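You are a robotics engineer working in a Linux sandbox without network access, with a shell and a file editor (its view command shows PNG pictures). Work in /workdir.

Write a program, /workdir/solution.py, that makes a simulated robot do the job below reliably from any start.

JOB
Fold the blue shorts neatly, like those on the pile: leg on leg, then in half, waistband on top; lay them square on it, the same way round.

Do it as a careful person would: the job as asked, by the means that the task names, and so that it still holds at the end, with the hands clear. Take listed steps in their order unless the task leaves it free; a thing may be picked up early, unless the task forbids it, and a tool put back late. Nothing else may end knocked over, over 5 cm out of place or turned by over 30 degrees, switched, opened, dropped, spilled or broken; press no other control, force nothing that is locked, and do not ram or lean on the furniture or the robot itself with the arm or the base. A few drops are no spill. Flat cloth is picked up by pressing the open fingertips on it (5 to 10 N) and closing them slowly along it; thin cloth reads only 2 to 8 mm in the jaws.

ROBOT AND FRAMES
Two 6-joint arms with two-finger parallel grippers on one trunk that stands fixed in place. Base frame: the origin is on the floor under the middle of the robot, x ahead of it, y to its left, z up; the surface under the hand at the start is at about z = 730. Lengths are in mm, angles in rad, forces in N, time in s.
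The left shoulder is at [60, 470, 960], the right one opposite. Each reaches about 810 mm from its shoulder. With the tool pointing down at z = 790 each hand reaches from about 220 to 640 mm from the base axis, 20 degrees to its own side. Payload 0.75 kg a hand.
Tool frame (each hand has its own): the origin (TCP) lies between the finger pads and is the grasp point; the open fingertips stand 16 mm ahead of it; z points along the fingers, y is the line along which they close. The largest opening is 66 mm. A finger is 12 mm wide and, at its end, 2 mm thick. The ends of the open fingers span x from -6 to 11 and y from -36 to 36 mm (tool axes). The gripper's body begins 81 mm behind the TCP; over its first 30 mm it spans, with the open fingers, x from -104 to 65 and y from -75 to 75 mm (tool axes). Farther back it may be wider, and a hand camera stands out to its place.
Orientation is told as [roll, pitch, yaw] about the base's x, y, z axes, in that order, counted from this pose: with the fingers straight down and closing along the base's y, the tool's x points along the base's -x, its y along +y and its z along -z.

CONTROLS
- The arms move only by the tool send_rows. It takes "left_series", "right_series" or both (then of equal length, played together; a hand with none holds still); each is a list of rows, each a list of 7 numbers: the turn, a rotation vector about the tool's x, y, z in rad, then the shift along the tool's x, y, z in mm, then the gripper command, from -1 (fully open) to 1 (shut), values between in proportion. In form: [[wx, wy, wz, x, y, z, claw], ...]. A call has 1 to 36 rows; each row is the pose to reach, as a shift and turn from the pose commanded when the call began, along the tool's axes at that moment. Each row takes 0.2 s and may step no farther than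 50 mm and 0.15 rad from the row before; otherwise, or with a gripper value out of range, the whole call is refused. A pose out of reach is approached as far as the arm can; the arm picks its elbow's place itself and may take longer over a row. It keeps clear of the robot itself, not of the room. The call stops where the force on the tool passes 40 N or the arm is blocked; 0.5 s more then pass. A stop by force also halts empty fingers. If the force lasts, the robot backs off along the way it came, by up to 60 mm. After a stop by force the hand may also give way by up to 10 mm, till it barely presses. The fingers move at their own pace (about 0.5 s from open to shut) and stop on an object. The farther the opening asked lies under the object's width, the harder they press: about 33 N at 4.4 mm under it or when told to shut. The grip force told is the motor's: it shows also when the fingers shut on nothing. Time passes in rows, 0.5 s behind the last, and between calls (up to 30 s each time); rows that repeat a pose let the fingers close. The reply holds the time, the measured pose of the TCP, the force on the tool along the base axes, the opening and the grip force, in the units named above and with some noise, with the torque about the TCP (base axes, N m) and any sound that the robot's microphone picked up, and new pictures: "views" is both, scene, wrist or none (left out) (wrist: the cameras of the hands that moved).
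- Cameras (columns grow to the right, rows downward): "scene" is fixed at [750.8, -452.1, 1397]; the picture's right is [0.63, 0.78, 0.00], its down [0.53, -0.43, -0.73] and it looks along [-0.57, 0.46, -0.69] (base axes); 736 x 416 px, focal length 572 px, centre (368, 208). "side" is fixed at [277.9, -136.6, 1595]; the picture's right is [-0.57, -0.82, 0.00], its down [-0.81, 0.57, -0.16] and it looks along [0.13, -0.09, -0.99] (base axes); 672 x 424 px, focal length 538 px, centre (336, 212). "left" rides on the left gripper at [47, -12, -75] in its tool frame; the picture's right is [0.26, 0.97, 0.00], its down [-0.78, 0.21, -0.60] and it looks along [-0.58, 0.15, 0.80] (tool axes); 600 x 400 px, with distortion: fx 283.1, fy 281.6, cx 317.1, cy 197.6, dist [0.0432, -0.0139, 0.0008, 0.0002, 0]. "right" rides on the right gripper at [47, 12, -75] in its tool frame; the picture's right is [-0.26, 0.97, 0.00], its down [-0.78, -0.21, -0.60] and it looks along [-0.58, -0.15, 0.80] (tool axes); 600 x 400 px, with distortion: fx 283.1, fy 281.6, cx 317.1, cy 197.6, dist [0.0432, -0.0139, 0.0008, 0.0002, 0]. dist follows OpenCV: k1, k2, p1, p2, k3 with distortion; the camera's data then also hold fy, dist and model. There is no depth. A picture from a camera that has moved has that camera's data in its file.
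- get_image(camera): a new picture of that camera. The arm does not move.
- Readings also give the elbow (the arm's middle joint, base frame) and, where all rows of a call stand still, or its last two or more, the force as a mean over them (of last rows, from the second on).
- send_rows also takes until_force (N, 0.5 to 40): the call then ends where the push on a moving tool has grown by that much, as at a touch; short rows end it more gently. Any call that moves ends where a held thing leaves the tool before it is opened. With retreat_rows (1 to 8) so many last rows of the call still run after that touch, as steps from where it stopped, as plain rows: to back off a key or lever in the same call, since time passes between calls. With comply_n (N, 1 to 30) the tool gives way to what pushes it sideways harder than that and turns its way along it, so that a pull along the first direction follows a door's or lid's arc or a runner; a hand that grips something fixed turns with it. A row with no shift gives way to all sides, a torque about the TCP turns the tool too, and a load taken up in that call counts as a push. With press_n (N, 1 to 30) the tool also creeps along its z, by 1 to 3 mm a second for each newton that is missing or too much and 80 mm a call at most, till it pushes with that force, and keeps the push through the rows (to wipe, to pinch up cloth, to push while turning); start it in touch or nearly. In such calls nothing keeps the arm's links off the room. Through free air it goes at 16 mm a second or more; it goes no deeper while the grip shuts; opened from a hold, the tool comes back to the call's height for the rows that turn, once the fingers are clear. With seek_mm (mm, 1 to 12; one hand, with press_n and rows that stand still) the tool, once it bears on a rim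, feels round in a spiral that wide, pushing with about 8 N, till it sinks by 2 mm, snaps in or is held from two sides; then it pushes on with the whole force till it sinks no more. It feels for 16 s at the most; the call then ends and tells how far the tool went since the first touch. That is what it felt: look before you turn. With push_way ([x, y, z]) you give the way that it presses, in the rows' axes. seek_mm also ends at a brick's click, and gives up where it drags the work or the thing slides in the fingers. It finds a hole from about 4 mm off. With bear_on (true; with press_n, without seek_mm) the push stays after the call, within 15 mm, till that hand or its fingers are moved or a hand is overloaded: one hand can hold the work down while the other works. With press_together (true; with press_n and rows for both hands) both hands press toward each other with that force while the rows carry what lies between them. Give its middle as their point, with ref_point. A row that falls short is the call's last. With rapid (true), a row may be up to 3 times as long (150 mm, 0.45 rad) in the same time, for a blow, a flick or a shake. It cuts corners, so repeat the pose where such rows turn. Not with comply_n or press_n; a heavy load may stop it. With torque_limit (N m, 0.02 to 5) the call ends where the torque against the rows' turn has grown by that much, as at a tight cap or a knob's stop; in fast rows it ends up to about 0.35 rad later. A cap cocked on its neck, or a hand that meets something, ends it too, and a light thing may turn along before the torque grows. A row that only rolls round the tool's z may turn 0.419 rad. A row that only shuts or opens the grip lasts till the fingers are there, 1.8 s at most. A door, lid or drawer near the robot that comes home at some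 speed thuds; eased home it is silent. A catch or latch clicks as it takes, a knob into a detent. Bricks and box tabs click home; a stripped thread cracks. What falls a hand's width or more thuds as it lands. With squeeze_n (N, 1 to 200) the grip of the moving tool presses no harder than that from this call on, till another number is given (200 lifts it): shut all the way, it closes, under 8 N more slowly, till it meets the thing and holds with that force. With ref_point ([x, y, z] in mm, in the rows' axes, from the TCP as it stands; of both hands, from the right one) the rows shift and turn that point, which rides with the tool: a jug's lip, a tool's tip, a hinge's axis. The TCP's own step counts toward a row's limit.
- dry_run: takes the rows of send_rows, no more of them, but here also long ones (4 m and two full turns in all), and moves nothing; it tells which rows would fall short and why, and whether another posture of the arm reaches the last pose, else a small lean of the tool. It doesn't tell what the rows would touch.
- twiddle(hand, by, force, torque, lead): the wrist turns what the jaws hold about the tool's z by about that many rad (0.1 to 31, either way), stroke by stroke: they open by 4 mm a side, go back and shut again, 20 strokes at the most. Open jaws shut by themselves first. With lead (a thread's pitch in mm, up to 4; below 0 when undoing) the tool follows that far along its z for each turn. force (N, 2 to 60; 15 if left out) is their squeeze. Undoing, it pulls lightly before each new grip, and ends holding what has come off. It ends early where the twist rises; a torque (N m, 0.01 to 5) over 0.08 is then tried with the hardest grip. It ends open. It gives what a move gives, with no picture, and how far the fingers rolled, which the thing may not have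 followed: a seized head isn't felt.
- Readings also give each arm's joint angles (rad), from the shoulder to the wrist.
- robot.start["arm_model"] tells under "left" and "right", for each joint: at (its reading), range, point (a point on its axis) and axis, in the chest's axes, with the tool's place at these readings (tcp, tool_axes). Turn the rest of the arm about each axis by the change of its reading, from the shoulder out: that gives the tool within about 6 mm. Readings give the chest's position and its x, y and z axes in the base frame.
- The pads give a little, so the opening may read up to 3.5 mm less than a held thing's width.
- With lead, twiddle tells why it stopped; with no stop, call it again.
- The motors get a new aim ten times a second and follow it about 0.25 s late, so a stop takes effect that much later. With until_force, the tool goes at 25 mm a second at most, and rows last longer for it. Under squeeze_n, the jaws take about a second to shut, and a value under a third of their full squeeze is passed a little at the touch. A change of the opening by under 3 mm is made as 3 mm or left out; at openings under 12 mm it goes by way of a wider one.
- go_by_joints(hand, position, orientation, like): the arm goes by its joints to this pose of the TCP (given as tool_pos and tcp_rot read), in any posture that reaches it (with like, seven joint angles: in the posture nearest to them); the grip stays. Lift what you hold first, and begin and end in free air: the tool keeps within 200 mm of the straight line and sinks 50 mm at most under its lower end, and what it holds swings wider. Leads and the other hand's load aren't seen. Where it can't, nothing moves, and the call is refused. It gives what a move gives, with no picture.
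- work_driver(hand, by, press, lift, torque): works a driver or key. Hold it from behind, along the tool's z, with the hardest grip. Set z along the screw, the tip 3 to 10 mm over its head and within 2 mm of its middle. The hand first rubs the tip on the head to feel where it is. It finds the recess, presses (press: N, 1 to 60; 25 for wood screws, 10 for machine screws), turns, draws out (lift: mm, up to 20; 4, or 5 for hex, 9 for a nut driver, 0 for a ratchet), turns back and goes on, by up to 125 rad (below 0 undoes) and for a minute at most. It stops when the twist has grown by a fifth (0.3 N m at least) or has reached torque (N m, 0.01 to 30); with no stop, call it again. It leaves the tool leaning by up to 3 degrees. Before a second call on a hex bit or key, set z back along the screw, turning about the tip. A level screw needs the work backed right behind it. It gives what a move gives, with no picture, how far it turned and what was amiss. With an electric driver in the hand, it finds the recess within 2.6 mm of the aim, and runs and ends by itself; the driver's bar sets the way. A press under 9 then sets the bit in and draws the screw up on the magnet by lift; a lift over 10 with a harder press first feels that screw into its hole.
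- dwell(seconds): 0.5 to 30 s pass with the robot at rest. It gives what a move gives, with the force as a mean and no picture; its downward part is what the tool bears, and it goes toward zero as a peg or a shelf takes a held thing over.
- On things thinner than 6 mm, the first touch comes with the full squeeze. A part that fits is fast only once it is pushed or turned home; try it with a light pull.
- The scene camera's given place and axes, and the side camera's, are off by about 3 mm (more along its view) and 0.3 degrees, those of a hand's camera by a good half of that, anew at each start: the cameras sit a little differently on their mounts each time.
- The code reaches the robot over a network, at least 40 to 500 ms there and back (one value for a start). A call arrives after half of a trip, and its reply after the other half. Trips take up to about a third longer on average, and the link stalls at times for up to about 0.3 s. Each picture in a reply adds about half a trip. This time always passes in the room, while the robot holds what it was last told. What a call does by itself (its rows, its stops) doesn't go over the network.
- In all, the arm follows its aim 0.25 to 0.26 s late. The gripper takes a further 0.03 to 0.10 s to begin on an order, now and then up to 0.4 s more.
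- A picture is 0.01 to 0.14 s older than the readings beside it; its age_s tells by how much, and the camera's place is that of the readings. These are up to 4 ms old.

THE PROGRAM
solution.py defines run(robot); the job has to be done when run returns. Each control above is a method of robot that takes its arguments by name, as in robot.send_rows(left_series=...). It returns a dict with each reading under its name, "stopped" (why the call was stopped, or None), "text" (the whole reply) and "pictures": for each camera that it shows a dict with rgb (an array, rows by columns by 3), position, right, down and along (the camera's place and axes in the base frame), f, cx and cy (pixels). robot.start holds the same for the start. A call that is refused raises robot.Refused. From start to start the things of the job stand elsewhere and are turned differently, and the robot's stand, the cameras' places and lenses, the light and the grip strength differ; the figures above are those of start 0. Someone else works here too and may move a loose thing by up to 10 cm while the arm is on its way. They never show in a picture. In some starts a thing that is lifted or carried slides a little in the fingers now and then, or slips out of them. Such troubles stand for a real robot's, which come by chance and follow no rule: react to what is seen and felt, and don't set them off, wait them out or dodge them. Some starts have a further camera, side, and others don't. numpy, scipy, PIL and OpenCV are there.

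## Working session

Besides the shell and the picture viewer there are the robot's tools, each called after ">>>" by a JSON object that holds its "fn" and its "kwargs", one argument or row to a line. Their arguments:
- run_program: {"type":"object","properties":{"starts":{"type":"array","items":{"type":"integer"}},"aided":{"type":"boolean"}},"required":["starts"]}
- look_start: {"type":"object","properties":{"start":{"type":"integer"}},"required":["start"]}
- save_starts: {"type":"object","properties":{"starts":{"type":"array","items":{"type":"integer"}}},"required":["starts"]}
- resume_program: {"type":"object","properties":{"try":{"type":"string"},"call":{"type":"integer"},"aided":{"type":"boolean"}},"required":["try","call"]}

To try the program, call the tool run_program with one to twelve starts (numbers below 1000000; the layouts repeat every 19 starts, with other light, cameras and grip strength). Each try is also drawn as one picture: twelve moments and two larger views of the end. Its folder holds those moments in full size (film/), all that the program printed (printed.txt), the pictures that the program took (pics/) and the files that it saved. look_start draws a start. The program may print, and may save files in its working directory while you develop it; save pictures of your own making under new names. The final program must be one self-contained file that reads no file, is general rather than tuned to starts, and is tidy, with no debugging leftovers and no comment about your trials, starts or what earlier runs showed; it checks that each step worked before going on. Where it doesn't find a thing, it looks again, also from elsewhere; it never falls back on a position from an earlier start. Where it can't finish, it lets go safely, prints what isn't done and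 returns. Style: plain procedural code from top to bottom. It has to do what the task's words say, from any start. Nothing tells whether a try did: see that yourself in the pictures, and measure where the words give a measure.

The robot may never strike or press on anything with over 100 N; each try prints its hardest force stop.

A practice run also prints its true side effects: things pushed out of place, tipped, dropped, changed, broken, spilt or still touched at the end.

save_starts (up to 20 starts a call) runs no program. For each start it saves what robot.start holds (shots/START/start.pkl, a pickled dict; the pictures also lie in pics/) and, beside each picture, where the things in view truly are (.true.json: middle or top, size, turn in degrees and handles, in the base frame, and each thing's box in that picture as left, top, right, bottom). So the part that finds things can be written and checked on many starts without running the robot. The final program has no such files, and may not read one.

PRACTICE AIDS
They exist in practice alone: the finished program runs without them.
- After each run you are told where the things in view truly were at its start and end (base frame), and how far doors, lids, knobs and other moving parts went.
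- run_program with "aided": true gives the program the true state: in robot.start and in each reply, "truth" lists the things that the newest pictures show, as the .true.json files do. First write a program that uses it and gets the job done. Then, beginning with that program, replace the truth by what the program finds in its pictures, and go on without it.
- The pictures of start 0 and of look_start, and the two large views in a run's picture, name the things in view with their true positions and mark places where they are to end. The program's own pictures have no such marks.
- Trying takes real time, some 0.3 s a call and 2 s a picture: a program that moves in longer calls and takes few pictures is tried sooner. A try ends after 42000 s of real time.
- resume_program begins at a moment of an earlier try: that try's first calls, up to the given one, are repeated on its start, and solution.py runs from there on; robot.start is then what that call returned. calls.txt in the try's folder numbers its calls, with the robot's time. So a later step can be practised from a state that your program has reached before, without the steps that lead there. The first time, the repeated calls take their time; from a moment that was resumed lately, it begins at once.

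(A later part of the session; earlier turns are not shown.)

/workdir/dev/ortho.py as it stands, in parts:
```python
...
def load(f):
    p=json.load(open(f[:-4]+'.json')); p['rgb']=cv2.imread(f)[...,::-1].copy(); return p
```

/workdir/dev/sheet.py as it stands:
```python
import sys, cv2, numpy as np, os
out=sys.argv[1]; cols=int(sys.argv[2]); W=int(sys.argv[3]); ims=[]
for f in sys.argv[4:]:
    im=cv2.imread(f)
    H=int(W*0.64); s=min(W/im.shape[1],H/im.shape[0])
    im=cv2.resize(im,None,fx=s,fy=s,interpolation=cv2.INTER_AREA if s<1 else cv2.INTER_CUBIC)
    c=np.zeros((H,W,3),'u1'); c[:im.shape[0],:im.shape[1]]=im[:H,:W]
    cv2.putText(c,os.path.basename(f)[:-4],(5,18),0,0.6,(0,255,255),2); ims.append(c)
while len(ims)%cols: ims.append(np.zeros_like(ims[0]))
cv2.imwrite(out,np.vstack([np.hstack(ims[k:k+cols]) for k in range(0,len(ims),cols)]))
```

>>> {"fn": "run_program", "kwargs": {
  "starts": [0,4,3,15,1,8,12,5,6,7,9,2],
  "aided": true
}}

```text
start 0: the program ran to its end; ended at 81 s after 41 calls; force stops 0; side effects: none; picture: runs/013_start0/film.png
truly, at the start (base frame, mm): blue shorts middle [478.0, -110.0, 733.0], its own corners (two of the hem, then the upper outer ends) [[240.0, 207.0, 736.0], [240.0, -427.0, 736.0], [720.0, -308.0, 737.0], [719.0, 85.0, 740.0]], the middle of its top edge [720.0, -110.0, 732.0], 100% lying open; folded red shorts middle [492.0, -614.0, 754.0], turned -86.0 degrees; folded grey shorts middle [485.0, -614.0, 738.0], turned -89.0 degrees
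truly, at the end (base frame, mm): blue shorts middle [266.0, -53.0, 720.0], its own corners (two of the hem, then the upper outer ends) [[185.0, 154.0, 585.0], [209.0, 198.0, 663.0], [199.0, -264.0, 729.0], [188.0, -279.0, 744.0]], the middle of its top edge [373.0, -294.0, 750.0], 42% lying open; short hedge middle [405.0, 445.0, 746.0], turned -92.0 degrees; short hedge middle [457.0, 440.0, 746.0], turned -93.0 degrees; short hedge middle [509.0, 450.0, 746.0], turned -88.0 degrees; short hedge middle [561.0, 442.0, 746.0], turned -88.0 degrees

start 4: the program ran to its end; ended at 54 s after 26 calls; force stops 0; side effects: none; picture: runs/013_start4/film.png
truly, at the start (base frame, mm): blue shorts middle [428.0, 40.0, 733.0], its own corners (two of the hem, then the upper outer ends) [[190.0, 357.0, 736.0], [190.0, -277.0, 736.0], [670.0, -158.0, 737.0], [669.0, 235.0, 740.0]], the middle of its top edge [670.0, 40.0, 732.0], 100% lying open; folded red shorts middle [373.0, -480.0, 754.0], turned -88.0 degrees; folded grey shorts middle [366.0, -481.0, 738.0], turned -90.0 degrees
truly, at the end (base frame, mm): blue shorts middle [415.0, 70.0, 732.0], its own corners (two of the hem, then the upper outer ends) [[737.0, 271.0, 733.0], [154.0, 250.0, 637.0], [258.0, -188.0, 735.0], [642.0, -98.0, 740.0]], the middle of its top edge [452.0, -143.0, 732.0], 87% lying open; short hedge middle [615.0, 595.0, 746.0], turned -88.0 degrees; short hedge middle [563.0, 602.0, 746.0], turned -91.0 degrees; maze card middle [774.0, 650.0, 837.0], turned -90.0 degrees; short hedge middle [511.0, 592.0, 746.0], turned -88.0 degrees; short hedge middle [459.0, 600.0, 746.0], turned -88.0 degrees; washing basket middle [735.0, -520.0, 767.0], turned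 -87.0 degrees; folded grey shorts middle [366.0, -481.0, 738.0], turned -90.0 degrees; short hedge middle [407.0, 590.0, 746.0], turned -93.0 degrees; folded red shorts middle [373.0, -480.0, 754.0], turned -88.0 degrees

start 3: the program ran to its end; ended at 54 s after 32 calls; force stops 0; side effects: wash shorts is still touched; picture: runs/013_start3/film.png
truly, at the start (base frame, mm): blue shorts middle [428.0, -60.0, 733.0], its own corners (two of the hem, then the upper outer ends) [[190.0, 257.0, 736.0], [190.0, -377.0, 736.0], [670.0, -258.0, 737.0], [669.0, 135.0, 740.0]], the middle of its top edge [670.0, -60.0, 732.0], 100% lying open; folded red shorts middle [404.0, -567.0, 754.0], turned -91.0 degrees
truly, at the end (base frame, mm): blue shorts middle [299.0, 3.0, 751.0], its own corners (two of the hem, then the upper outer ends) [[184.0, 202.0, 827.0], [130.0, 166.0, 683.0], [258.0, -208.0, 734.0], [318.0, -226.0, 805.0]], the middle of its top edge [451.0, -207.0, 732.0], 44% lying open; folded grey shorts middle [396.0, -566.0, 738.0], turned -94.0 degrees; folded red shorts middle [404.0, -567.0, 754.0], turned -91.0 degrees; short hedge middle [511.0, 492.0, 746.0], turned -88.0 degrees

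start 15: the program ran to its end; ended at 65 s after 33 calls; force stops 0; side effects: wash shorts is still touched; picture: runs/013_start15/film.png
truly, at the start (base frame, mm): blue shorts middle [428.0, -110.0, 733.0], its own corners (two of the hem, then the upper outer ends) [[190.0, 207.0, 736.0], [190.0, -427.0, 736.0], [670.0, -308.0, 737.0], [669.0, 85.0, 740.0]], the middle of its top edge [670.0, -110.0, 732.0], 100% lying open; folded red shorts middle [398.0, -656.0, 754.0], turned -91.0 degrees; folded grey shorts middle [389.0, -656.0, 738.0], turned -93.0 degrees
truly, at the end (base frame, mm): blue shorts middle [316.0, -6.0, 749.0], its own corners (two of the hem, then the upper outer ends) [[183.0, 216.0, 817.0], [128.0, 170.0, 694.0], [280.0, -222.0, 734.0], [336.0, -230.0, 802.0]], the middle of its top edge [473.0, -216.0, 740.0], 44% lying open; short hedge middle [355.0, 445.0, 746.0], turned -92.0 degrees; short hedge middle [407.0, 440.0, 746.0], turned -93.0 degrees; short hedge middle [459.0, 450.0, 746.0], turned -88.0 degrees; short hedge middle [511.0, 442.0, 746.0], turned -88.0 degrees; folded grey shorts middle [389.0, -656.0, 738.0], turned -93.0 degrees; folded red shorts middle [398.0, -656.0, 754.0], turned -91.0 degrees

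start 1: the program ran to its end; ended at 60 s after 31 calls; force stops 0; side effects: wash shorts is still touched; picture: runs/013_start1/film.png
truly, at the start (base frame, mm): blue shorts middle [420.0, 82.0, 733.0], its own corners (two of the hem, then the upper outer ends) [[181.0, 398.0, 737.0], [183.0, -236.0, 736.0], [662.0, -115.0, 737.0], [660.0, 277.0, 741.0]], the middle of its top edge [662.0, 83.0, 732.0], 100% lying open
truly, at the end (base frame, mm): blue shorts middle [316.0, 27.0, 744.0], its own corners (two of the hem, then the upper outer ends) [[195.0, 236.0, 793.0], [134.0, 247.0, 733.0], [299.0, -212.0, 735.0], [336.0, -179.0, 792.0]], the middle of its top edge [461.0, -199.0, 754.0], 47% lying open; folded grey shorts middle [353.0, -461.0, 738.0], turned -95.0 degrees; folded red shorts middle [361.0, -463.0, 754.0], turned -93.0 degrees

start 8: the program ran to its end; ended at 63 s after 33 calls; force stops 0; side effects: wash shorts is still touched; picture: runs/013_start8/film.png
truly, at the start (base frame, mm): blue shorts middle [428.0, -10.0, 733.0], its own corners (two of the hem, then the upper outer ends) [[190.0, 307.0, 736.0], [190.0, -327.0, 736.0], [670.0, -208.0, 737.0], [669.0, 185.0, 740.0]], the middle of its top edge [670.0, -10.0, 732.0], 100% lying open; folded red shorts middle [382.0, -509.0, 754.0], turned -86.0 degrees; folded grey shorts middle [375.0, -509.0, 738.0], turned -89.0 degrees
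truly, at the end (base frame, mm): blue shorts middle [293.0, -6.0, 751.0], its own corners (two of the hem, then the upper outer ends) [[185.0, 200.0, 821.0], [131.0, 176.0, 680.0], [271.0, -222.0, 735.0], [324.0, -221.0, 805.0]], the middle of its top edge [445.0, -219.0, 751.0], 43% lying open; folded grey shorts middle [375.0, -509.0, 738.0], turned -89.0 degrees; folded red shorts middle [382.0, -509.0, 754.0], turned -86.0 degrees; short hedge middle [355.0, 545.0, 746.0], turned -92.0 degrees; short hedge middle [407.0, 540.0, 746.0], turned -93.0 degrees

start 12: the program ran to its end; ended at 48 s after 27 calls; force stops 0; side effects: wash shorts is still touched; picture: runs/013_start12/film.png
truly, at the start (base frame, mm): blue shorts middle [478.0, -60.0, 733.0], its own corners (two of the hem, then the upper outer ends) [[240.0, 257.0, 736.0], [240.0, -377.0, 736.0], [720.0, -258.0, 737.0], [719.0, 135.0, 740.0]], the middle of its top edge [720.0, -60.0, 732.0], 100% lying open
truly, at the end (base frame, mm): blue shorts middle [410.0, 62.0, 726.0], its own corners (two of the hem, then the upper outer ends) [[722.0, 236.0, 743.0], [214.0, 257.0, 589.0], [205.0, -169.0, 735.0], [599.0, -166.0, 740.0]], the middle of its top edge [404.0, -168.0, 732.0], 84% lying open; short hedge middle [665.0, 495.0, 746.0], turned -88.0 degrees; short hedge middle [613.0, 502.0, 746.0], turned -91.0 degrees; short hedge middle [561.0, 492.0, 746.0], turned -88.0 degrees; short hedge middle [509.0, 500.0, 746.0], turned -88.0 degrees; maze card middle [823.0, 550.0, 837.0], turned -90.0 degrees; short hedge middle [457.0, 490.0, 746.0], turned -93.0 degrees; short hedge middle [405.0, 495.0, 746.0], turned -92.0 degrees; folded grey shorts middle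 [445.0, -583.0, 738.0], turned -94.0 degrees; folded red shorts middle [453.0, -583.0, 754.0], turned -91.0 degrees

start 5: the program ran to its end; ended at 49 s after 22 calls; force stops 0; side effects: wash shorts is still touched; picture: runs/013_start5/film.png
truly, at the start (base frame, mm): blue shorts middle [446.0, 57.0, 733.0], its own corners (two of the hem, then the upper outer ends) [[210.0, 375.0, 737.0], [207.0, -259.0, 736.0], [686.0, -143.0, 737.0], [688.0, 250.0, 741.0]], the middle of its top edge [688.0, 56.0, 732.0], 100% lying open; folded red shorts middle [383.0, -555.0, 754.0], turned -91.0 degrees; folded grey shorts middle [375.0, -555.0, 738.0], turned -93.0 degrees
truly, at the end (base frame, mm): blue shorts middle [400.0, 88.0, 733.0], its own corners (two of the hem, then the upper outer ends) [[720.0, 257.0, 753.0], [150.0, 169.0, 595.0], [247.0, -165.0, 735.0], [626.0, -56.0, 740.0]], the middle of its top edge [439.0, -111.0, 732.0], 76% lying open; short hedge middle [615.0, 545.0, 746.0], turned -88.0 degrees; short hedge middle [563.0, 552.0, 746.0], turned -91.0 degrees; short hedge middle [511.0, 542.0, 746.0], turned -88.0 degrees; maze card middle [774.0, 600.0, 837.0], turned -90.0 degrees; short hedge middle [459.0, 550.0, 746.0], turned -88.0 degrees; washing basket middle [735.0, -570.0, 767.0], turned -87.0 degrees; short hedge middle [407.0, 540.0, 746.0], turned -93.0 degrees; folded grey shorts middle [375.0, -555.0, 738.0], turned -93.0 degrees

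start 6: the program ran to its end; ended at 45 s after 23 calls; force stops 0; side effects: wash shorts is still touched; picture: runs/013_start6/film.png
truly, at the start (base frame, mm): blue shorts middle [428.0, -60.0, 733.0], its own corners (two of the hem, then the upper outer ends) [[190.0, 257.0, 736.0], [190.0, -377.0, 736.0], [670.0, -258.0, 737.0], [669.0, 135.0, 740.0]], the middle of its top edge [670.0, -60.0, 732.0], 100% lying open; folded red shorts middle [362.0, -573.0, 754.0], turned -90.0 degrees; folded grey shorts middle [354.0, -574.0, 738.0], turned -93.0 degrees
truly, at the end (base frame, mm): blue shorts middle [403.0, 95.0, 731.0], its own corners (two of the hem, then the upper outer ends) [[730.0, 229.0, 749.0], [156.0, 244.0, 606.0], [261.0, -169.0, 735.0], [637.0, -48.0, 739.0]], the middle of its top edge [452.0, -110.0, 732.0], 79% lying open; short hedge middle [615.0, 495.0, 746.0], turned -88.0 degrees; short hedge middle [563.0, 502.0, 746.0], turned -91.0 degrees; short hedge middle [511.0, 492.0, 746.0], turned -88.0 degrees; maze card middle [773.0, 550.0, 837.0], turned -90.0 degrees; short hedge middle [459.0, 500.0, 746.0], turned -88.0 degrees; short hedge middle [407.0, 490.0, 746.0], turned -93.0 degrees; short hedge middle [355.0, 495.0, 746.0], turned -92.0 degrees

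start 7: the program ran to its end; ended at 60 s after 28 calls; force stops 0; side effects: wash shorts is still touched; picture: runs/013_start7/film.png
truly, at the start (base frame, mm): blue shorts middle [428.0, -60.0, 733.0], its own corners (two of the hem, then the upper outer ends) [[190.0, 257.0, 736.0], [190.0, -377.0, 736.0], [670.0, -258.0, 737.0], [669.0, 135.0, 740.0]], the middle of its top edge [670.0, -60.0, 732.0], 100% lying open; folded red shorts middle [412.0, -569.0, 754.0], turned -100.0 degrees; folded grey shorts middle [408.0, -561.0, 738.0], turned -102.0 degrees
truly, at the end (base frame, mm): blue shorts middle [422.0, 63.0, 735.0], its own corners (two of the hem, then the upper outer ends) [[748.0, 207.0, 745.0], [140.0, 191.0, 642.0], [242.0, -168.0, 735.0], [629.0, -88.0, 739.0]], the middle of its top edge [438.0, -132.0, 732.0], 76% lying open; short hedge middle [615.0, 495.0, 746.0], turned -88.0 degrees; short hedge middle [563.0, 502.0, 746.0], turned -91.0 degrees; maze card middle [773.0, 550.0, 837.0], turned -90.0 degrees; short hedge middle [511.0, 492.0, 746.0], turned -88.0 degrees; short hedge middle [459.0, 500.0, 746.0], turned -88.0 degrees; folded grey shorts middle [408.0, -561.0, 738.0], turned -102.0 degrees; short hedge middle [407.0, 490.0, 746.0], turned -93.0 degrees; folded red shorts middle [412.0, -569.0, 754.0], turned -100.0 degrees

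start 9: the program ran to its end; ended at 38 s after 22 calls; force stops 0; side effects: wash shorts is still touched; picture: runs/013_start9/film.png
truly, at the start (base frame, mm): blue shorts middle [428.0, 40.0, 733.0], its own corners (two of the hem, then the upper outer ends) [[190.0, 357.0, 736.0], [190.0, -277.0, 736.0], [670.0, -158.0, 737.0], [669.0, 235.0, 740.0]], the middle of its top edge [670.0, 40.0, 732.0], 100% lying open
truly, at the end (base frame, mm): blue shorts middle [397.0, 105.0, 732.0], its own corners (two of the hem, then the upper outer ends) [[715.0, 248.0, 756.0], [153.0, 215.0, 594.0], [270.0, -157.0, 735.0], [629.0, -9.0, 745.0]], the middle of its top edge [457.0, -86.0, 732.0], 73% lying open; folded red shorts middle [406.0, -462.0, 754.0], turned -87.0 degrees; folded grey shorts middle [399.0, -463.0, 738.0], turned -90.0 degrees; short hedge middle [615.0, 595.0, 746.0], turned -88.0 degrees; short hedge middle [563.0, 602.0, 746.0], turned -91.0 degrees; short hedge middle [511.0, 592.0, 746.0], turned -88.0 degrees; maze card middle [774.0, 650.0, 837.0], turned -90.0 degrees; short hedge middle [459.0, 600.0, 746.0], turned -88.0 degrees

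start 2: the program ran to its end; ended at 64 s after 32 calls; force stops 0; side effects: wash shorts is still touched; picture: runs/013_start2/film.png
truly, at the start (base frame, mm): blue shorts middle [428.0, -110.0, 733.0], its own corners (two of the hem, then the upper outer ends) [[190.0, 207.0, 736.0], [190.0, -427.0, 736.0], [670.0, -308.0, 737.0], [669.0, 85.0, 740.0]], the middle of its top edge [670.0, -110.0, 732.0], 100% lying open; folded red shorts middle [383.0, -641.0, 754.0], turned -90.0 degrees; folded grey shorts middle [375.0, -642.0, 738.0], turned -93.0 degrees
truly, at the end (base frame, mm): blue shorts middle [310.0, -5.0, 753.0], its own corners (two of the hem, then the upper outer ends) [[184.0, 197.0, 822.0], [128.0, 172.0, 699.0], [284.0, -221.0, 735.0], [341.0, -226.0, 802.0]], the middle of its top edge [470.0, -218.0, 745.0], 44% lying open; short hedge middle [407.0, 440.0, 746.0], turned -93.0 degrees; short hedge middle [459.0, 450.0, 746.0], turned -88.0 degrees; folded grey shorts middle [375.0, -642.0, 738.0], turned -93.0 degrees; folded red shorts middle [383.0, -641.0, 754.0], turned -90.0 degrees; short hedge middle [511.0, 442.0, 746.0], turned -88.0 degrees
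```

```bash
cd /workdir; for k in 0 4 3 15 1 8 12 5 6 7 9 2; do echo "== $k $(head -1 runs/013_start$k/log.txt) $(grep -o 't=[0-9.]* real=[0-9]*' runs/013_start$k/log.txt | tail -1)"; grep -E "POSE|FAILED|MISMATCH|seen|TEXT" runs/013_start$k/log.txt | cut -c1-220; done; ls runs/013_start0/pics/*side.png
```

```text
== 0 {} t=79.8 real=1652
POSE turned [405.4  47.5] -92.1 rest [[4.0, -1.0], [149.0, 124.0], [-0.0, 0.0], [-4.0, 1.0]]
seen (array([406.3,  43.5]), np.float64(-92.35020250768613))
POSE bottom [489.6 -44.9] -93.0 rest [[-68.0, -194.0], [58.0, 14.0], [-58.0, -14.0], [-117.0, -118.0]]
POSE bottom [451.8 -87.2] -101.0 rest [[-20.0, -322.0], [27.0, 7.0], [-27.0, -7.0], [-75.0, -141.0]]
POSE bottom [446.8 -96.4] -103.1 rest [[30.0, -598.0], [23.0, 6.0], [-23.0, -6.0], [-31.0, -351.0]]
MISMATCH hem [ 48.3 -13.4] waist [17.1 -7.3]
== 4 {'open': 0.0} t=53.5 real=913
POSE turned [436.2  69.6] -87.1 rest [[54.0, -7.0], [46.0, 44.0], [8.0, 6.0], [-62.0, 0.0]]
seen (array([403.8,  57.7]), np.float64(-95.28214632854593))
FAILED missed
== 3 {'force': 12} t=53.8 real=1322
POSE turned [415.5  48.1] -91.5 rest [[7.0, -1.0], [139.0, 44.0], [1.0, 1.0], [-8.0, -0.0]]
seen (array([411.5,  46.7]), np.float64(-92.21693471971103))
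POSE bottom [453.8   9.2] -83.4 rest [[10.0, -108.0], [52.0, 13.0], [-52.0, -13.0], [-48.0, -104.0]]
POSE bottom [450.1   0.8] -85.1 rest [[14.0, -316.0], [48.0, 12.0], [-48.0, -12.0], [-35.0, -187.0]]
      TEXT left hand out of reach, approached as far as the arm can: row 14 (row 14: the arm would meet the robot's body; short by 7.0 mm and 0.052 rad)
FAILED a move ended early: out of reach
== 15 {'servo': False, 'deeper': 4} t=65.0 real=1466
POSE turned [409.7  48.7] -90.8 rest [[6.0, -3.0], [136.0, 52.0], [-2.0, 1.0], [-4.0, 1.0]]
seen (array([410.1,  47.7]), np.float64(-91.24326223803372))
POSE bottom [462.8  11.4] -81.7 rest [[-3.0, -98.0], [39.0, 10.0], [-39.0, -10.0], [-41.0, -110.0]]
POSE bottom [459.4   7.3] -82.7 rest [[-0.0, -300.0], [36.0, 9.0], [-36.0, -9.0], [-25.0, -188.0]]
      TEXT left hand out of reach, approached as far as the arm can: row 15 (row 15: the arm would meet the robot's body; short by 5.0 mm and 0.035 rad)
FAILED a move ended early: out of reach
== 1 {'force': 4, 'wide': 54.0} t=59.7 real=1444
POSE turned [408.  55.] -89.3 rest [[14.0, -3.0], [37.0, -4.0], [1.0, 2.0], [-14.0, 1.0]]
seen (array([405.7,  58.3]), np.float64(-88.0344853136485))
POSE bottom [471.6  43.4] -84.1 rest [[23.0, -124.0], [4.0, 1.0], [-4.0, -1.0], [-33.0, -98.0]]
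POSE bottom [472.2  42.9] -84.2 rest [[24.0, -307.0], [4.0, 1.0], [-4.0, -1.0], [-34.0, -193.0]]
      TEXT left hand out of reach, approached as far as the arm can: row 16 (row 16: the arm would meet the robot's body; short by 12.0 mm and 0.07 rad)
FAILED a move ended early: out of reach
== 8 {'L': (120, 200), 'R': (330, -150), 'open': 30.0, 'stretch': 0} t=63.2 real=1599
POSE turned [406.9  47.6] -92.7 rest [[6.0, 0.0], [144.0, 54.0], [2.0, 0.0], [-8.0, -1.0]]
seen (array([404.9,  45.9]), np.float64(-92.92895181122582))
POSE bottom [459.5   5.6] -83.7 rest [[4.0, -117.0], [39.0, 10.0], [-39.0, -10.0], [-52.0, -113.0]]
POSE bottom [456.3   1.5] -84.5 rest [[13.0, -318.0], [35.0, 9.0], [-35.0, -9.0], [-34.0, -189.0]]
      TEXT left hand out of reach, approached as far as the arm can: row 15 (row 15: the arm would meet the robot's body; short by 22.0 mm and 0.14 rad)
FAILED a move ended early: out of reach
== 12 {'pinchL': True, 'R': (300, -150), 'cornerR': 0, 'angle': -97} t=47.6 real=1146
POSE turned [408.   53.2] -93.4 rest [[39.0, -15.0], [48.0, 110.0], [-6.0, 8.0], [-33.0, 7.0]]
seen (array([403.2,  70.7]), np.float64(-89.84066391887123))
FAILED missed
== 5 {'pinchL': True, 'R': (300, -150), 'cornerR': 0, 'angle': -97, 'servo': False, 'deeper': 4} t=48.3 real=1144
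POSE turned [422.7  88.4] -88.1 rest [[81.0, -14.0], [150.0, 47.0], [7.0, 13.0], [-89.0, 1.0]]
seen (array([369.5,  84.1]), np.float64(-100.07577511543491))
      TEXT right hand out of reach, approached as far as the arm can: row 9 (row 9: joint 2 at its end (1 is at the shoulder); short by 22.0 mm and 0.0 rad)
FAILED a move ended early: out of reach
== 6 {'pinchL': True, 'R': (300, -150), 'cornerR': 0, 'angle': -97, 'servo': False, 'deeper': 8, 'open': 0.0} t=45.3 real=1195
POSE turned [435.2  81.9] -88.7 rest [[99.0, -19.0], [72.0, 42.0], [7.0, 17.0], [-106.0, 2.0]]
seen (array([371.6, 104.1]), np.float64(-109.99613831529099))
      TEXT right hand out of reach, approached as far as the arm can: row 8 (row 8: joint 2 at its end (1 is at the shoulder); short by 10.0 mm and 0.017 rad)
FAILED a move ended early: out of reach
== 7 {'pinchL': True, 'R': (300, -150), 'cornerR': 0, 'angle': -97, 'pinchR': True, 'servo': False, 'yawR': 1.57} t=59.7 real=1489
POSE turned [438.5  69.2] -93.1 rest [[86.0, -15.0], [134.0, 12.0], [7.0, 14.0], [-93.0, 2.0]]
seen (array([401.7,  67.8]), np.float64(-110.99980948526587))
FAILED missed
== 9 {'pinchL': True, 'R': (260, -160), 'cornerR': 0, 'angle': -97, 'pinchR': True, 'servo': False, 'yawR': 2.2} t=37.3 real=1022
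POSE turned [427.7 100.8] -86.5 rest [[110.0, -21.0], [109.0, 50.0], [8.0, 24.0], [-118.0, -3.0]]
seen (array([349.8,  84.6]), np.float64(-98.26046201228309))
FAILED not turned
== 2 {'open': 0.0, 'servo': False, 'deeper': 8, 'wide': 54.0} t=63.8 real=1519
POSE turned [407.   52.8] -90.5 rest [[8.0, -6.0], [144.0, 47.0], [-5.0, 3.0], [-4.0, 3.0]]
seen (array([412.6,  54. ]), np.float64(-90.2244740573569))
POSE bottom [466.5  19.1] -80.6 rest [[20.0, -111.0], [40.0, 10.0], [-40.0, -10.0], [-38.0, -116.0]]
POSE bottom [460.7   9.6] -82.4 rest [[11.0, -315.0], [35.0, 9.0], [-35.0, -9.0], [-34.0, -181.0]]
      TEXT left hand out of reach, approached as far as the arm can: row 14 (row 14: the arm would meet the robot's body; short by 14.0 mm and 0.105 rad)
FAILED a move ended early: out of reach
runs/013_start0/pics/000_side.png
runs/013_start0/pics/008_side.png
runs/013_start0/pics/017_side.png
runs/013_start0/pics/020_side.png
runs/013_start0/pics/025_side.png
runs/013_start0/pics/038_side.png
runs/013_start0/pics/041_side.png
runs/013_start0/pics/043_side.png
runs/013_start0/pics/046_side.png
runs/013_start0/pics/053_side.png
```

```bash
cd /workdir; fs=""; for k in 0 4 3 15 1 8 12 5 6 7 9 2; do f=$(ls runs/013_start$k/pics/*side.png | sed -n 5p); cp $f /tmp/S$k.png; fs="$fs /tmp/S$k.png"; done; python dev/sheet.py pics/s.png 4 500 $fs
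```

```text
(no output)
```

View /workdir/pics/s.png

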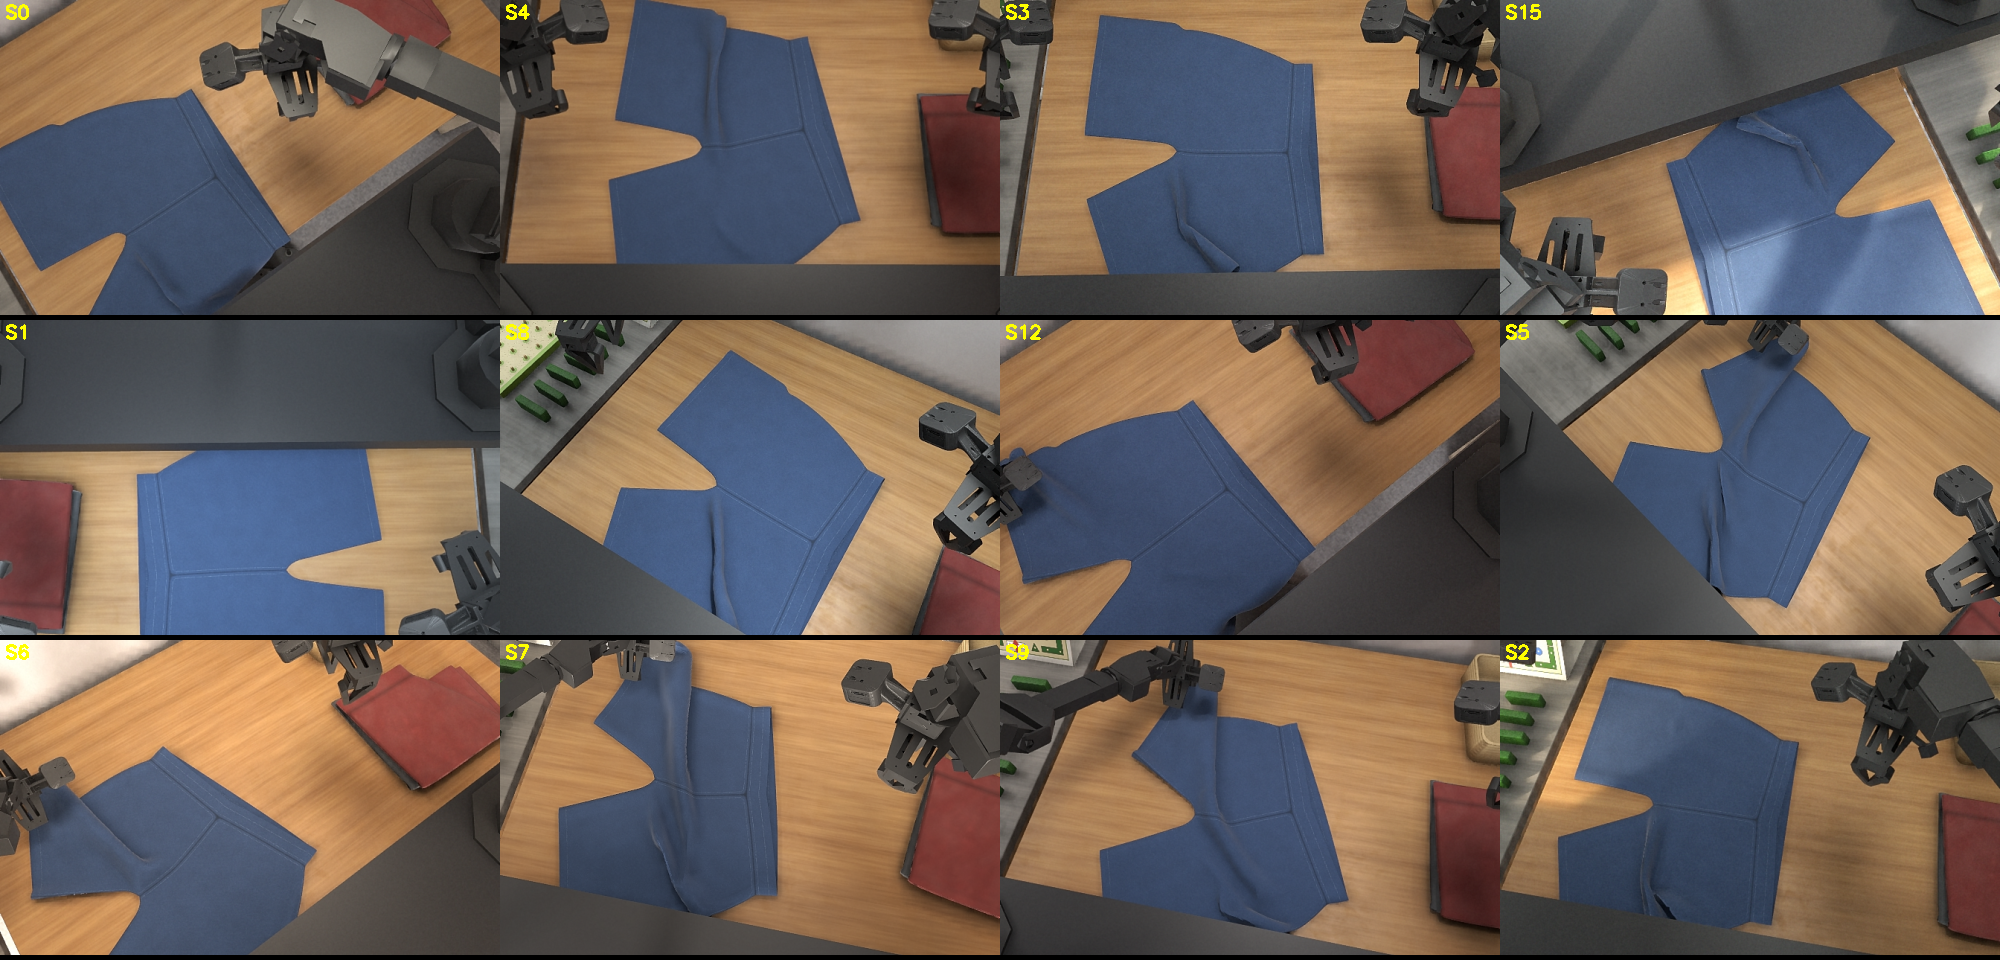

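```bash
cd /workdir; sed -n '7,200p' runs/013_start1/log.txt | cut -c1-200; grep -E "^\[(9|1[0-6])\]" runs/013_start15/log.txt runs/013_start3/log.txt | cut -c1-220; grep -h "'right_force'\|force" runs/013_start1/calls.txt | head -3 | cut -c1-300
```

```text
survey [184.4  81.7  -0.3] 0.5695354694025534 pile [ 358.4 -461.6] -2.2207677620563837
[7] play t=17.2 real=97 | l [356 269 755] d=[ 0 -2  5] tilt=1 roll=-1.3 Fz=2.3 w=49.9/0 | r [440 -87 753] d=[ 6 -7  3] tilt=1 roll=-1.0 Fz=2.1 w=49.9/0
[8] play t=18.3 real=102 | l [354 273 750] d=[-1  2  0] tilt=0 roll=-0.0 Fz=0.9 w=49.9/0 | r [434 -80 750] d=[0 0 0] tilt=1 roll=-0.2 Fz=1.0 w=49.9/0
[9] play t=19.3 real=135 | l [353 272 737] d=[-2  1  1] tilt=0 roll=0.3 Fz=2.5 w=49.9/0 | r [433 -80 736] d=[0 0 0] tilt=1 roll=-0.1 Fz=2.4 w=49.9/0
      T [[181, 398, 736], [183, -236, 736], [662, -116, 736], [660, 277, 741]] neck [662  83 732] top 748.0
[10] play t=20.7 real=253 | l [354 272 733] d=[-1  1 -3] tilt=0 roll=0.1 Fz=8.9 w=49.9/0 | r [435 -78 734] d=[ 1  1 -2] tilt=0 roll=-0.2 Fz=10.4 w=49.9/0
      T [[182, 398, 736], [185, -236, 735], [662, -116, 736], [660, 278, 740]] neck [662  83 732] top 748.0
[11] play t=23.9 real=560 | l [544 248 732] d=[-1  0 -4] tilt=0 roll=0.3 Fz=6.7 w=49.9/0 | r [353 -56 734] d=[11  2 -2] tilt=1 roll=0.1 Fz=7.1 w=49.9/0
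      T [[505, 454, 734], [78, -40, 718], [499, -233, 735], [752, 69, 740]] neck [628 -82 732] top 748.0
[13] play t=27.4 real=735 | l [601 109 734] d=[ 2  3 -2] tilt=20 roll=0.1 Fz=5.5 w=49.9/0 | r [244  45 735] d=[ 7  3 -1] tilt=9 roll=1.0 Fz=6.1 w=49.9/0
      T [[717, 287, 735], [82, 249, 703], [216, -186, 735], [609, -168, 740]] neck [ 415 -178  732] top 747.0
[15] play t=29.3 real=816 | l [589 112 782] d=[-10   6 -31] tilt=17 roll=-0.8 Fz=-4.4 w=49.9/0 | r [240  37 792] d=[  2  -6 -22] tilt=8 roll=-1.7 Fz=-2.9 w=49.9/0
      T [[719, 285, 733], [84, 254, 702], [216, -188, 735], [609, -168, 740]] neck [ 414 -179  732] top 748.0
[16] play t=33.1 real=837 | l [419 298 990] d=[ -1  -2 -10] tilt=1 roll=-0.2 Fz=0.3 w=64.2/0 | r [ 416 -297  993] d=[-4  3 -7] tilt=2 roll=1.6 Fz=-3.9 w=66.0/0
POSE turned [408.  55.] -89.3 rest [[14.0, -3.0], [37.0, -4.0], [1.0, 2.0], [-14.0, 1.0]]
seen (array([405.7,  58.3]), np.float64(-88.0344853136485))
KEEP turned after call 18
[19] play t=36.8 real=851 | r [ 587 -166  753] d=[-2 -3  3] tilt=8 roll=2.1 Fz=1.8 w=54.1/0 | l [700 280 751] d=[-4  2  1] tilt=29 roll=-2.5 Fz=2.5 w=55.1/0
[20] play t=37.8 real=856 | r [ 589 -162  752] d=[0 1 2] tilt=9 roll=2.1 Fz=1.2 w=54.1/0 | l [703 276 751] d=[-1 -1  1] tilt=30 roll=-2.0 Fz=2.1 w=55.1/0
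[21] play t=38.8 real=868 | r [ 589 -162  738] d=[0 2 2] tilt=9 roll=2.1 Fz=2.4 w=54.1/0
      T [[719, 285, 733], [84, 254, 702], [216, -188, 735], [609, -168, 740]] neck [ 414 -179  732] top 747.0
[22] play t=40.2 real=909 | r [ 592 -160  734] d=[ 3  3 -2] tilt=9 roll=1.9 Fz=9.4 w=54.1/0
      T [[719, 285, 733], [84, 254, 702], [217, -190, 735], [609, -167, 741]] neck [ 416 -179  732] top 747.0
[23] play t=41.7 real=957 | r [ 592 -154  735] d=[ 3  9 -1] tilt=10 roll=2.2 Fz=9.8 w=3.4/33
      T [[721, 287, 733], [82, 252, 713], [239, -211, 735], [597, -147, 743]] neck [ 437 -192  732] top 758.0
[24] play t=42.8 real=994 | l [703 276 736] d=[-1 -1  0] tilt=30 roll=-2.0 Fz=2.6 w=55.1/0
[25] play t=44.2 real=1043 | l [706 275 734] d=[ 2 -3 -2] tilt=31 roll=-1.9 Fz=8.4 w=55.1/0
      T [[723, 286, 733], [82, 252, 713], [239, -211, 735], [597, -147, 743]] neck [ 437 -192  732] top 758.0
[26] play t=49.9 real=1238 | l [708 270 735] d=[ 3 -7 -1] tilt=31 roll=-1.9 Fz=8.8 w=5.5/5
      T [[716, 281, 736], [83, 249, 719], [244, -203, 736], [597, -147, 743]] neck [ 441 -187  732] top 758.0
[27] play t=53.1 real=1317 | l [633 276 962] d=[ -2  -6 -33] tilt=17 roll=13.4 Fz=-4.8 w=2.1/33 | r [ 589 -163  858] d=[ -1   6 -27] tilt=8 roll=-6.1 Fz=-0.5 w=3.1/33
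      T [[641, 279, 966], [133, 246, 734], [299, -212, 735], [591, -152, 865]] neck [ 497 -194  737] top 971.0
POSE bottom [471.6  43.4] -84.1 rest [[23.0, -124.0], [4.0, 1.0], [-4.0, -1.0], [-33.0, -98.0]]
[29] play t=55.7 real=1368 | l [452 261 994] d=[  3  -6 -21] tilt=0 roll=0.2 Fz=0.3 w=2.1/33 | r [ 496 -174  879] d=[  1   6 -21] tilt=1 roll=1.4 Fz=-1.7 w=3.1/33
      T [[460, 259, 995], [134, 246, 734], [299, -212, 735], [497, -162, 885]] neck [ 495 -196  736] top 1006.0
POSE bottom [472.2  42.9] -84.2 rest [[24.0, -307.0], [4.0, 1.0], [-4.0, -1.0], [-34.0, -193.0]]
[31] play t=59.7 real=1444 | l [187 239 797] d=[11  0 -3] tilt=27 roll=-26.0 Fz=0.5 w=2.1/33 | r [ 335 -189  787] d=[5 9 2] tilt=1 roll=-0.6 Fz=1.8 w=3.1/33
      T [[195, 236, 793], [134, 247, 733], [299, -212, 735], [336, -179, 792]] neck [ 461 -199  754] top 808.0
      TEXT left hand out of reach, approached as far as the arm can: row 16 (row 16: the arm would meet the robot's body; short by 12.0 mm and 0.07 rad)
FAILED a move ended early: out of reach
runs/013_start15/log.txt:[9] play t=21.3 real=108 | l [361  80 750] d=[1 0 0] tilt=0 roll=-0.1 Fz=2.4 w=50.0/0 | r [ 439 -270  750] d=[2 1 0] tilt=0 roll=-0.4 Fz=2.2 w=49.8/0
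runs/013_start15/log.txt:[10] play t=22.5 real=140 | l [360  81 736] d=[0 1 0] tilt=0 roll=0.3 Fz=2.3 w=50.0/0 | r [ 437 -270  737] d=[0 0 1] tilt=0 roll=-0.1 Fz=2.7 w=49.8/0
runs/013_start15/log.txt:[11] play t=24.1 real=240 | l [361  80 729] d=[ 2 -1 -7] tilt=0 roll=-0.1 Fz=9.4 w=50.0/0 | r [ 439 -268  731] d=[ 2  2 -5] tilt=0 roll=-0.3 Fz=13.1 w=49.8/1
runs/013_start15/log.txt:[12] play t=27.5 real=576 | l [547 144 727] d=[-1 -8 -5] tilt=0 roll=0.2 Fz=7.9 w=50.0/0 | r [ 360 -153  731] d=[17  0 -1] tilt=2 roll=0.2 Fz=17.7 w=50.0/0
runs/013_start15/log.txt:[14] play t=31.2 real=770 | l [606 105 731] d=[ 6 -1 -1] tilt=20 roll=-0.4 Fz=8.2 w=50.0/0 | r [259  45 731] d=[21  2 -1] tilt=8 roll=1.2 Fz=16.5 w=50.0/1
runs/013_start15/log.txt:[16] play t=33.6 real=866 | l [593 107 773] d=[ -7   2 -37] tilt=17 roll=-1.4 Fz=-3.9 w=50.0/0 | r [245  36 777] d=[  7  -7 -32] tilt=8 roll=-2.9 Fz=-2.7 w=49.8/0
runs/013_start3/log.txt:[9] play t=18.4 real=113 | l [361 131 736] d=[1 0 0] tilt=0 roll=-0.0 Fz=2.5 w=50.1/0 | r [ 441 -220  738] d=[2 0 2] tilt=1 roll=-0.7 Fz=2.2 w=50.1/0
runs/013_start3/log.txt:[10] play t=19.8 real=224 | l [364 127 732] d=[ 4 -3 -4] tilt=1 roll=-1.0 Fz=18.9 w=50.4/1 | r [ 444 -218  733] d=[ 4  1 -3] tilt=1 roll=-0.8 Fz=19.1 w=50.1/0
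runs/013_start3/log.txt:[11] play t=23.1 real=525 | l [550 167 733] d=[  2 -11  -3] tilt=2 roll=-1.5 Fz=12.6 w=50.1/0 | r [ 358 -128  734] d=[14  0 -2] tilt=2 roll=0.1 Fz=14.8 w=49.8/0
runs/013_start3/log.txt:[13] play t=26.4 real=695 | l [614 103 736] d=[15 -2  0] tilt=22 roll=1.0 Fz=13.3 w=49.8/0 | r [256  44 734] d=[18  1 -2] tilt=8 roll=1.3 Fz=12.6 w=50.1/0
runs/013_start3/log.txt:[15] play t=28.4 real=770 | l [597 105 772] d=[ -2  -1 -43] tilt=18 roll=0.1 Fz=-2.5 w=50.1/0 | r [240  35 781] d=[  2  -8 -31] tilt=8 roll=-2.3 Fz=-4.1 w=50.1/0
runs/013_start3/log.txt:[16] play t=32.1 real=821 | l [422 292 976] d=[  2  -8 -24] tilt=1 roll=-0.9 Fz=-0.1 w=66.0/0 | r [ 415 -297  985] d=[ -5   3 -15] tilt=1 roll=1.2 Fz=-3.6 w=66.0/0
```

```bash
cd /workdir; python dev/sheet.py pics/s.png 4 500 $(ls runs/013_start1/pics/*side.png | tail -7) runs/013_start1/film/$(ls runs/013_start1/film | tail -1) $(ls runs/013_start8/pics/*side.png | sed -n '3,4p;6,7p'); ls runs/013_start1/film; python - <<'EOF'
import json,glob
for k in range(19):
    T={}
    for f in glob.glob(f'/workdir/shots/{k}/pics/*.true.json')+glob.glob(f'/workdir/shots/{100+k}/pics/*.true.json')[:0]:
        for t in json.load(open(f))['things']: T[t['name']]=t
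    print(k,[(n,[round(v) for v in t['centre']],t.get('size'),t.get('yaw')) for n,t in T.items() if n in('washing basket','folded red shorts','blue shorts')])
EOF
```

```text
00_0s.png
01_6s.png
02_11s.png
03_17s.png
04_24s.png
05_29s.png
06_33s.png
07_39s.png
08_44s.png
09_50s.png
10_56s.png
11_60s.png
0 [('blue shorts', [478, -110, 733], None, None), ('folded red shorts', [492, -614, 754], [317.0, 278.0, 16.0], -86.0)]
1 [('blue shorts', [420, 82, 733], None, None)]
2 [('blue shorts', [428, -110, 733], None, None), ('folded red shorts', [383, -641, 754], [317.0, 278.0, 16.0], -90.0)]
3 [('blue shorts', [428, -60, 733], None, None), ('folded red shorts', [404, -567, 754], [317.0, 278.0, 16.0], -91.0)]
4 [('blue shorts', [428, 40, 733], None, None), ('folded red shorts', [373, -480, 754], [317.0, 278.0, 16.0], -88.0)]
5 [('blue shorts', [446, 57, 733], None, None), ('folded red shorts', [383, -555, 754], [317.0, 278.0, 16.0], -91.0)]
6 [('blue shorts', [428, -60, 733], None, None), ('folded red shorts', [362, -573, 754], [317.0, 278.0, 16.0], -90.0)]
7 [('blue shorts', [428, -60, 733], None, None), ('folded red shorts', [412, -569, 754], [317.0, 278.0, 16.0], -100.0)]
8 [('blue shorts', [428, -10, 733], None, None), ('folded red shorts', [382, -509, 754], [317.0, 278.0, 16.0], -86.0)]
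9 [('blue shorts', [428, 40, 733], None, None)]
10 [('blue shorts', [428, 40, 733], None, None)]
11 [('blue shorts', [428, -10, 733], None, None)]
12 [('blue shorts', [478, -60, 733], None, None)]
13 [('blue shorts', [428, -110, 733], None, None)]
14 [('blue shorts', [497, -59, 733], None, None), ('folded red shorts', [451, -621, 754], [317.0, 278.0, 16.0], -98.0)]
15 [('blue shorts', [428, -110, 733], None, None), ('folded red shorts', [398, -656, 754], [317.0, 278.0, 16.0], -91.0)]
16 [('blue shorts', [428, -110, 733], None, None)]
17 [('blue shorts', [428, 40, 733], None, None)]
18 [('blue shorts', [451, -1, 733], None, None), ('folded red shorts', [396, -591, 754], [317.0, 278.0, 16.0], -100.0)]
```

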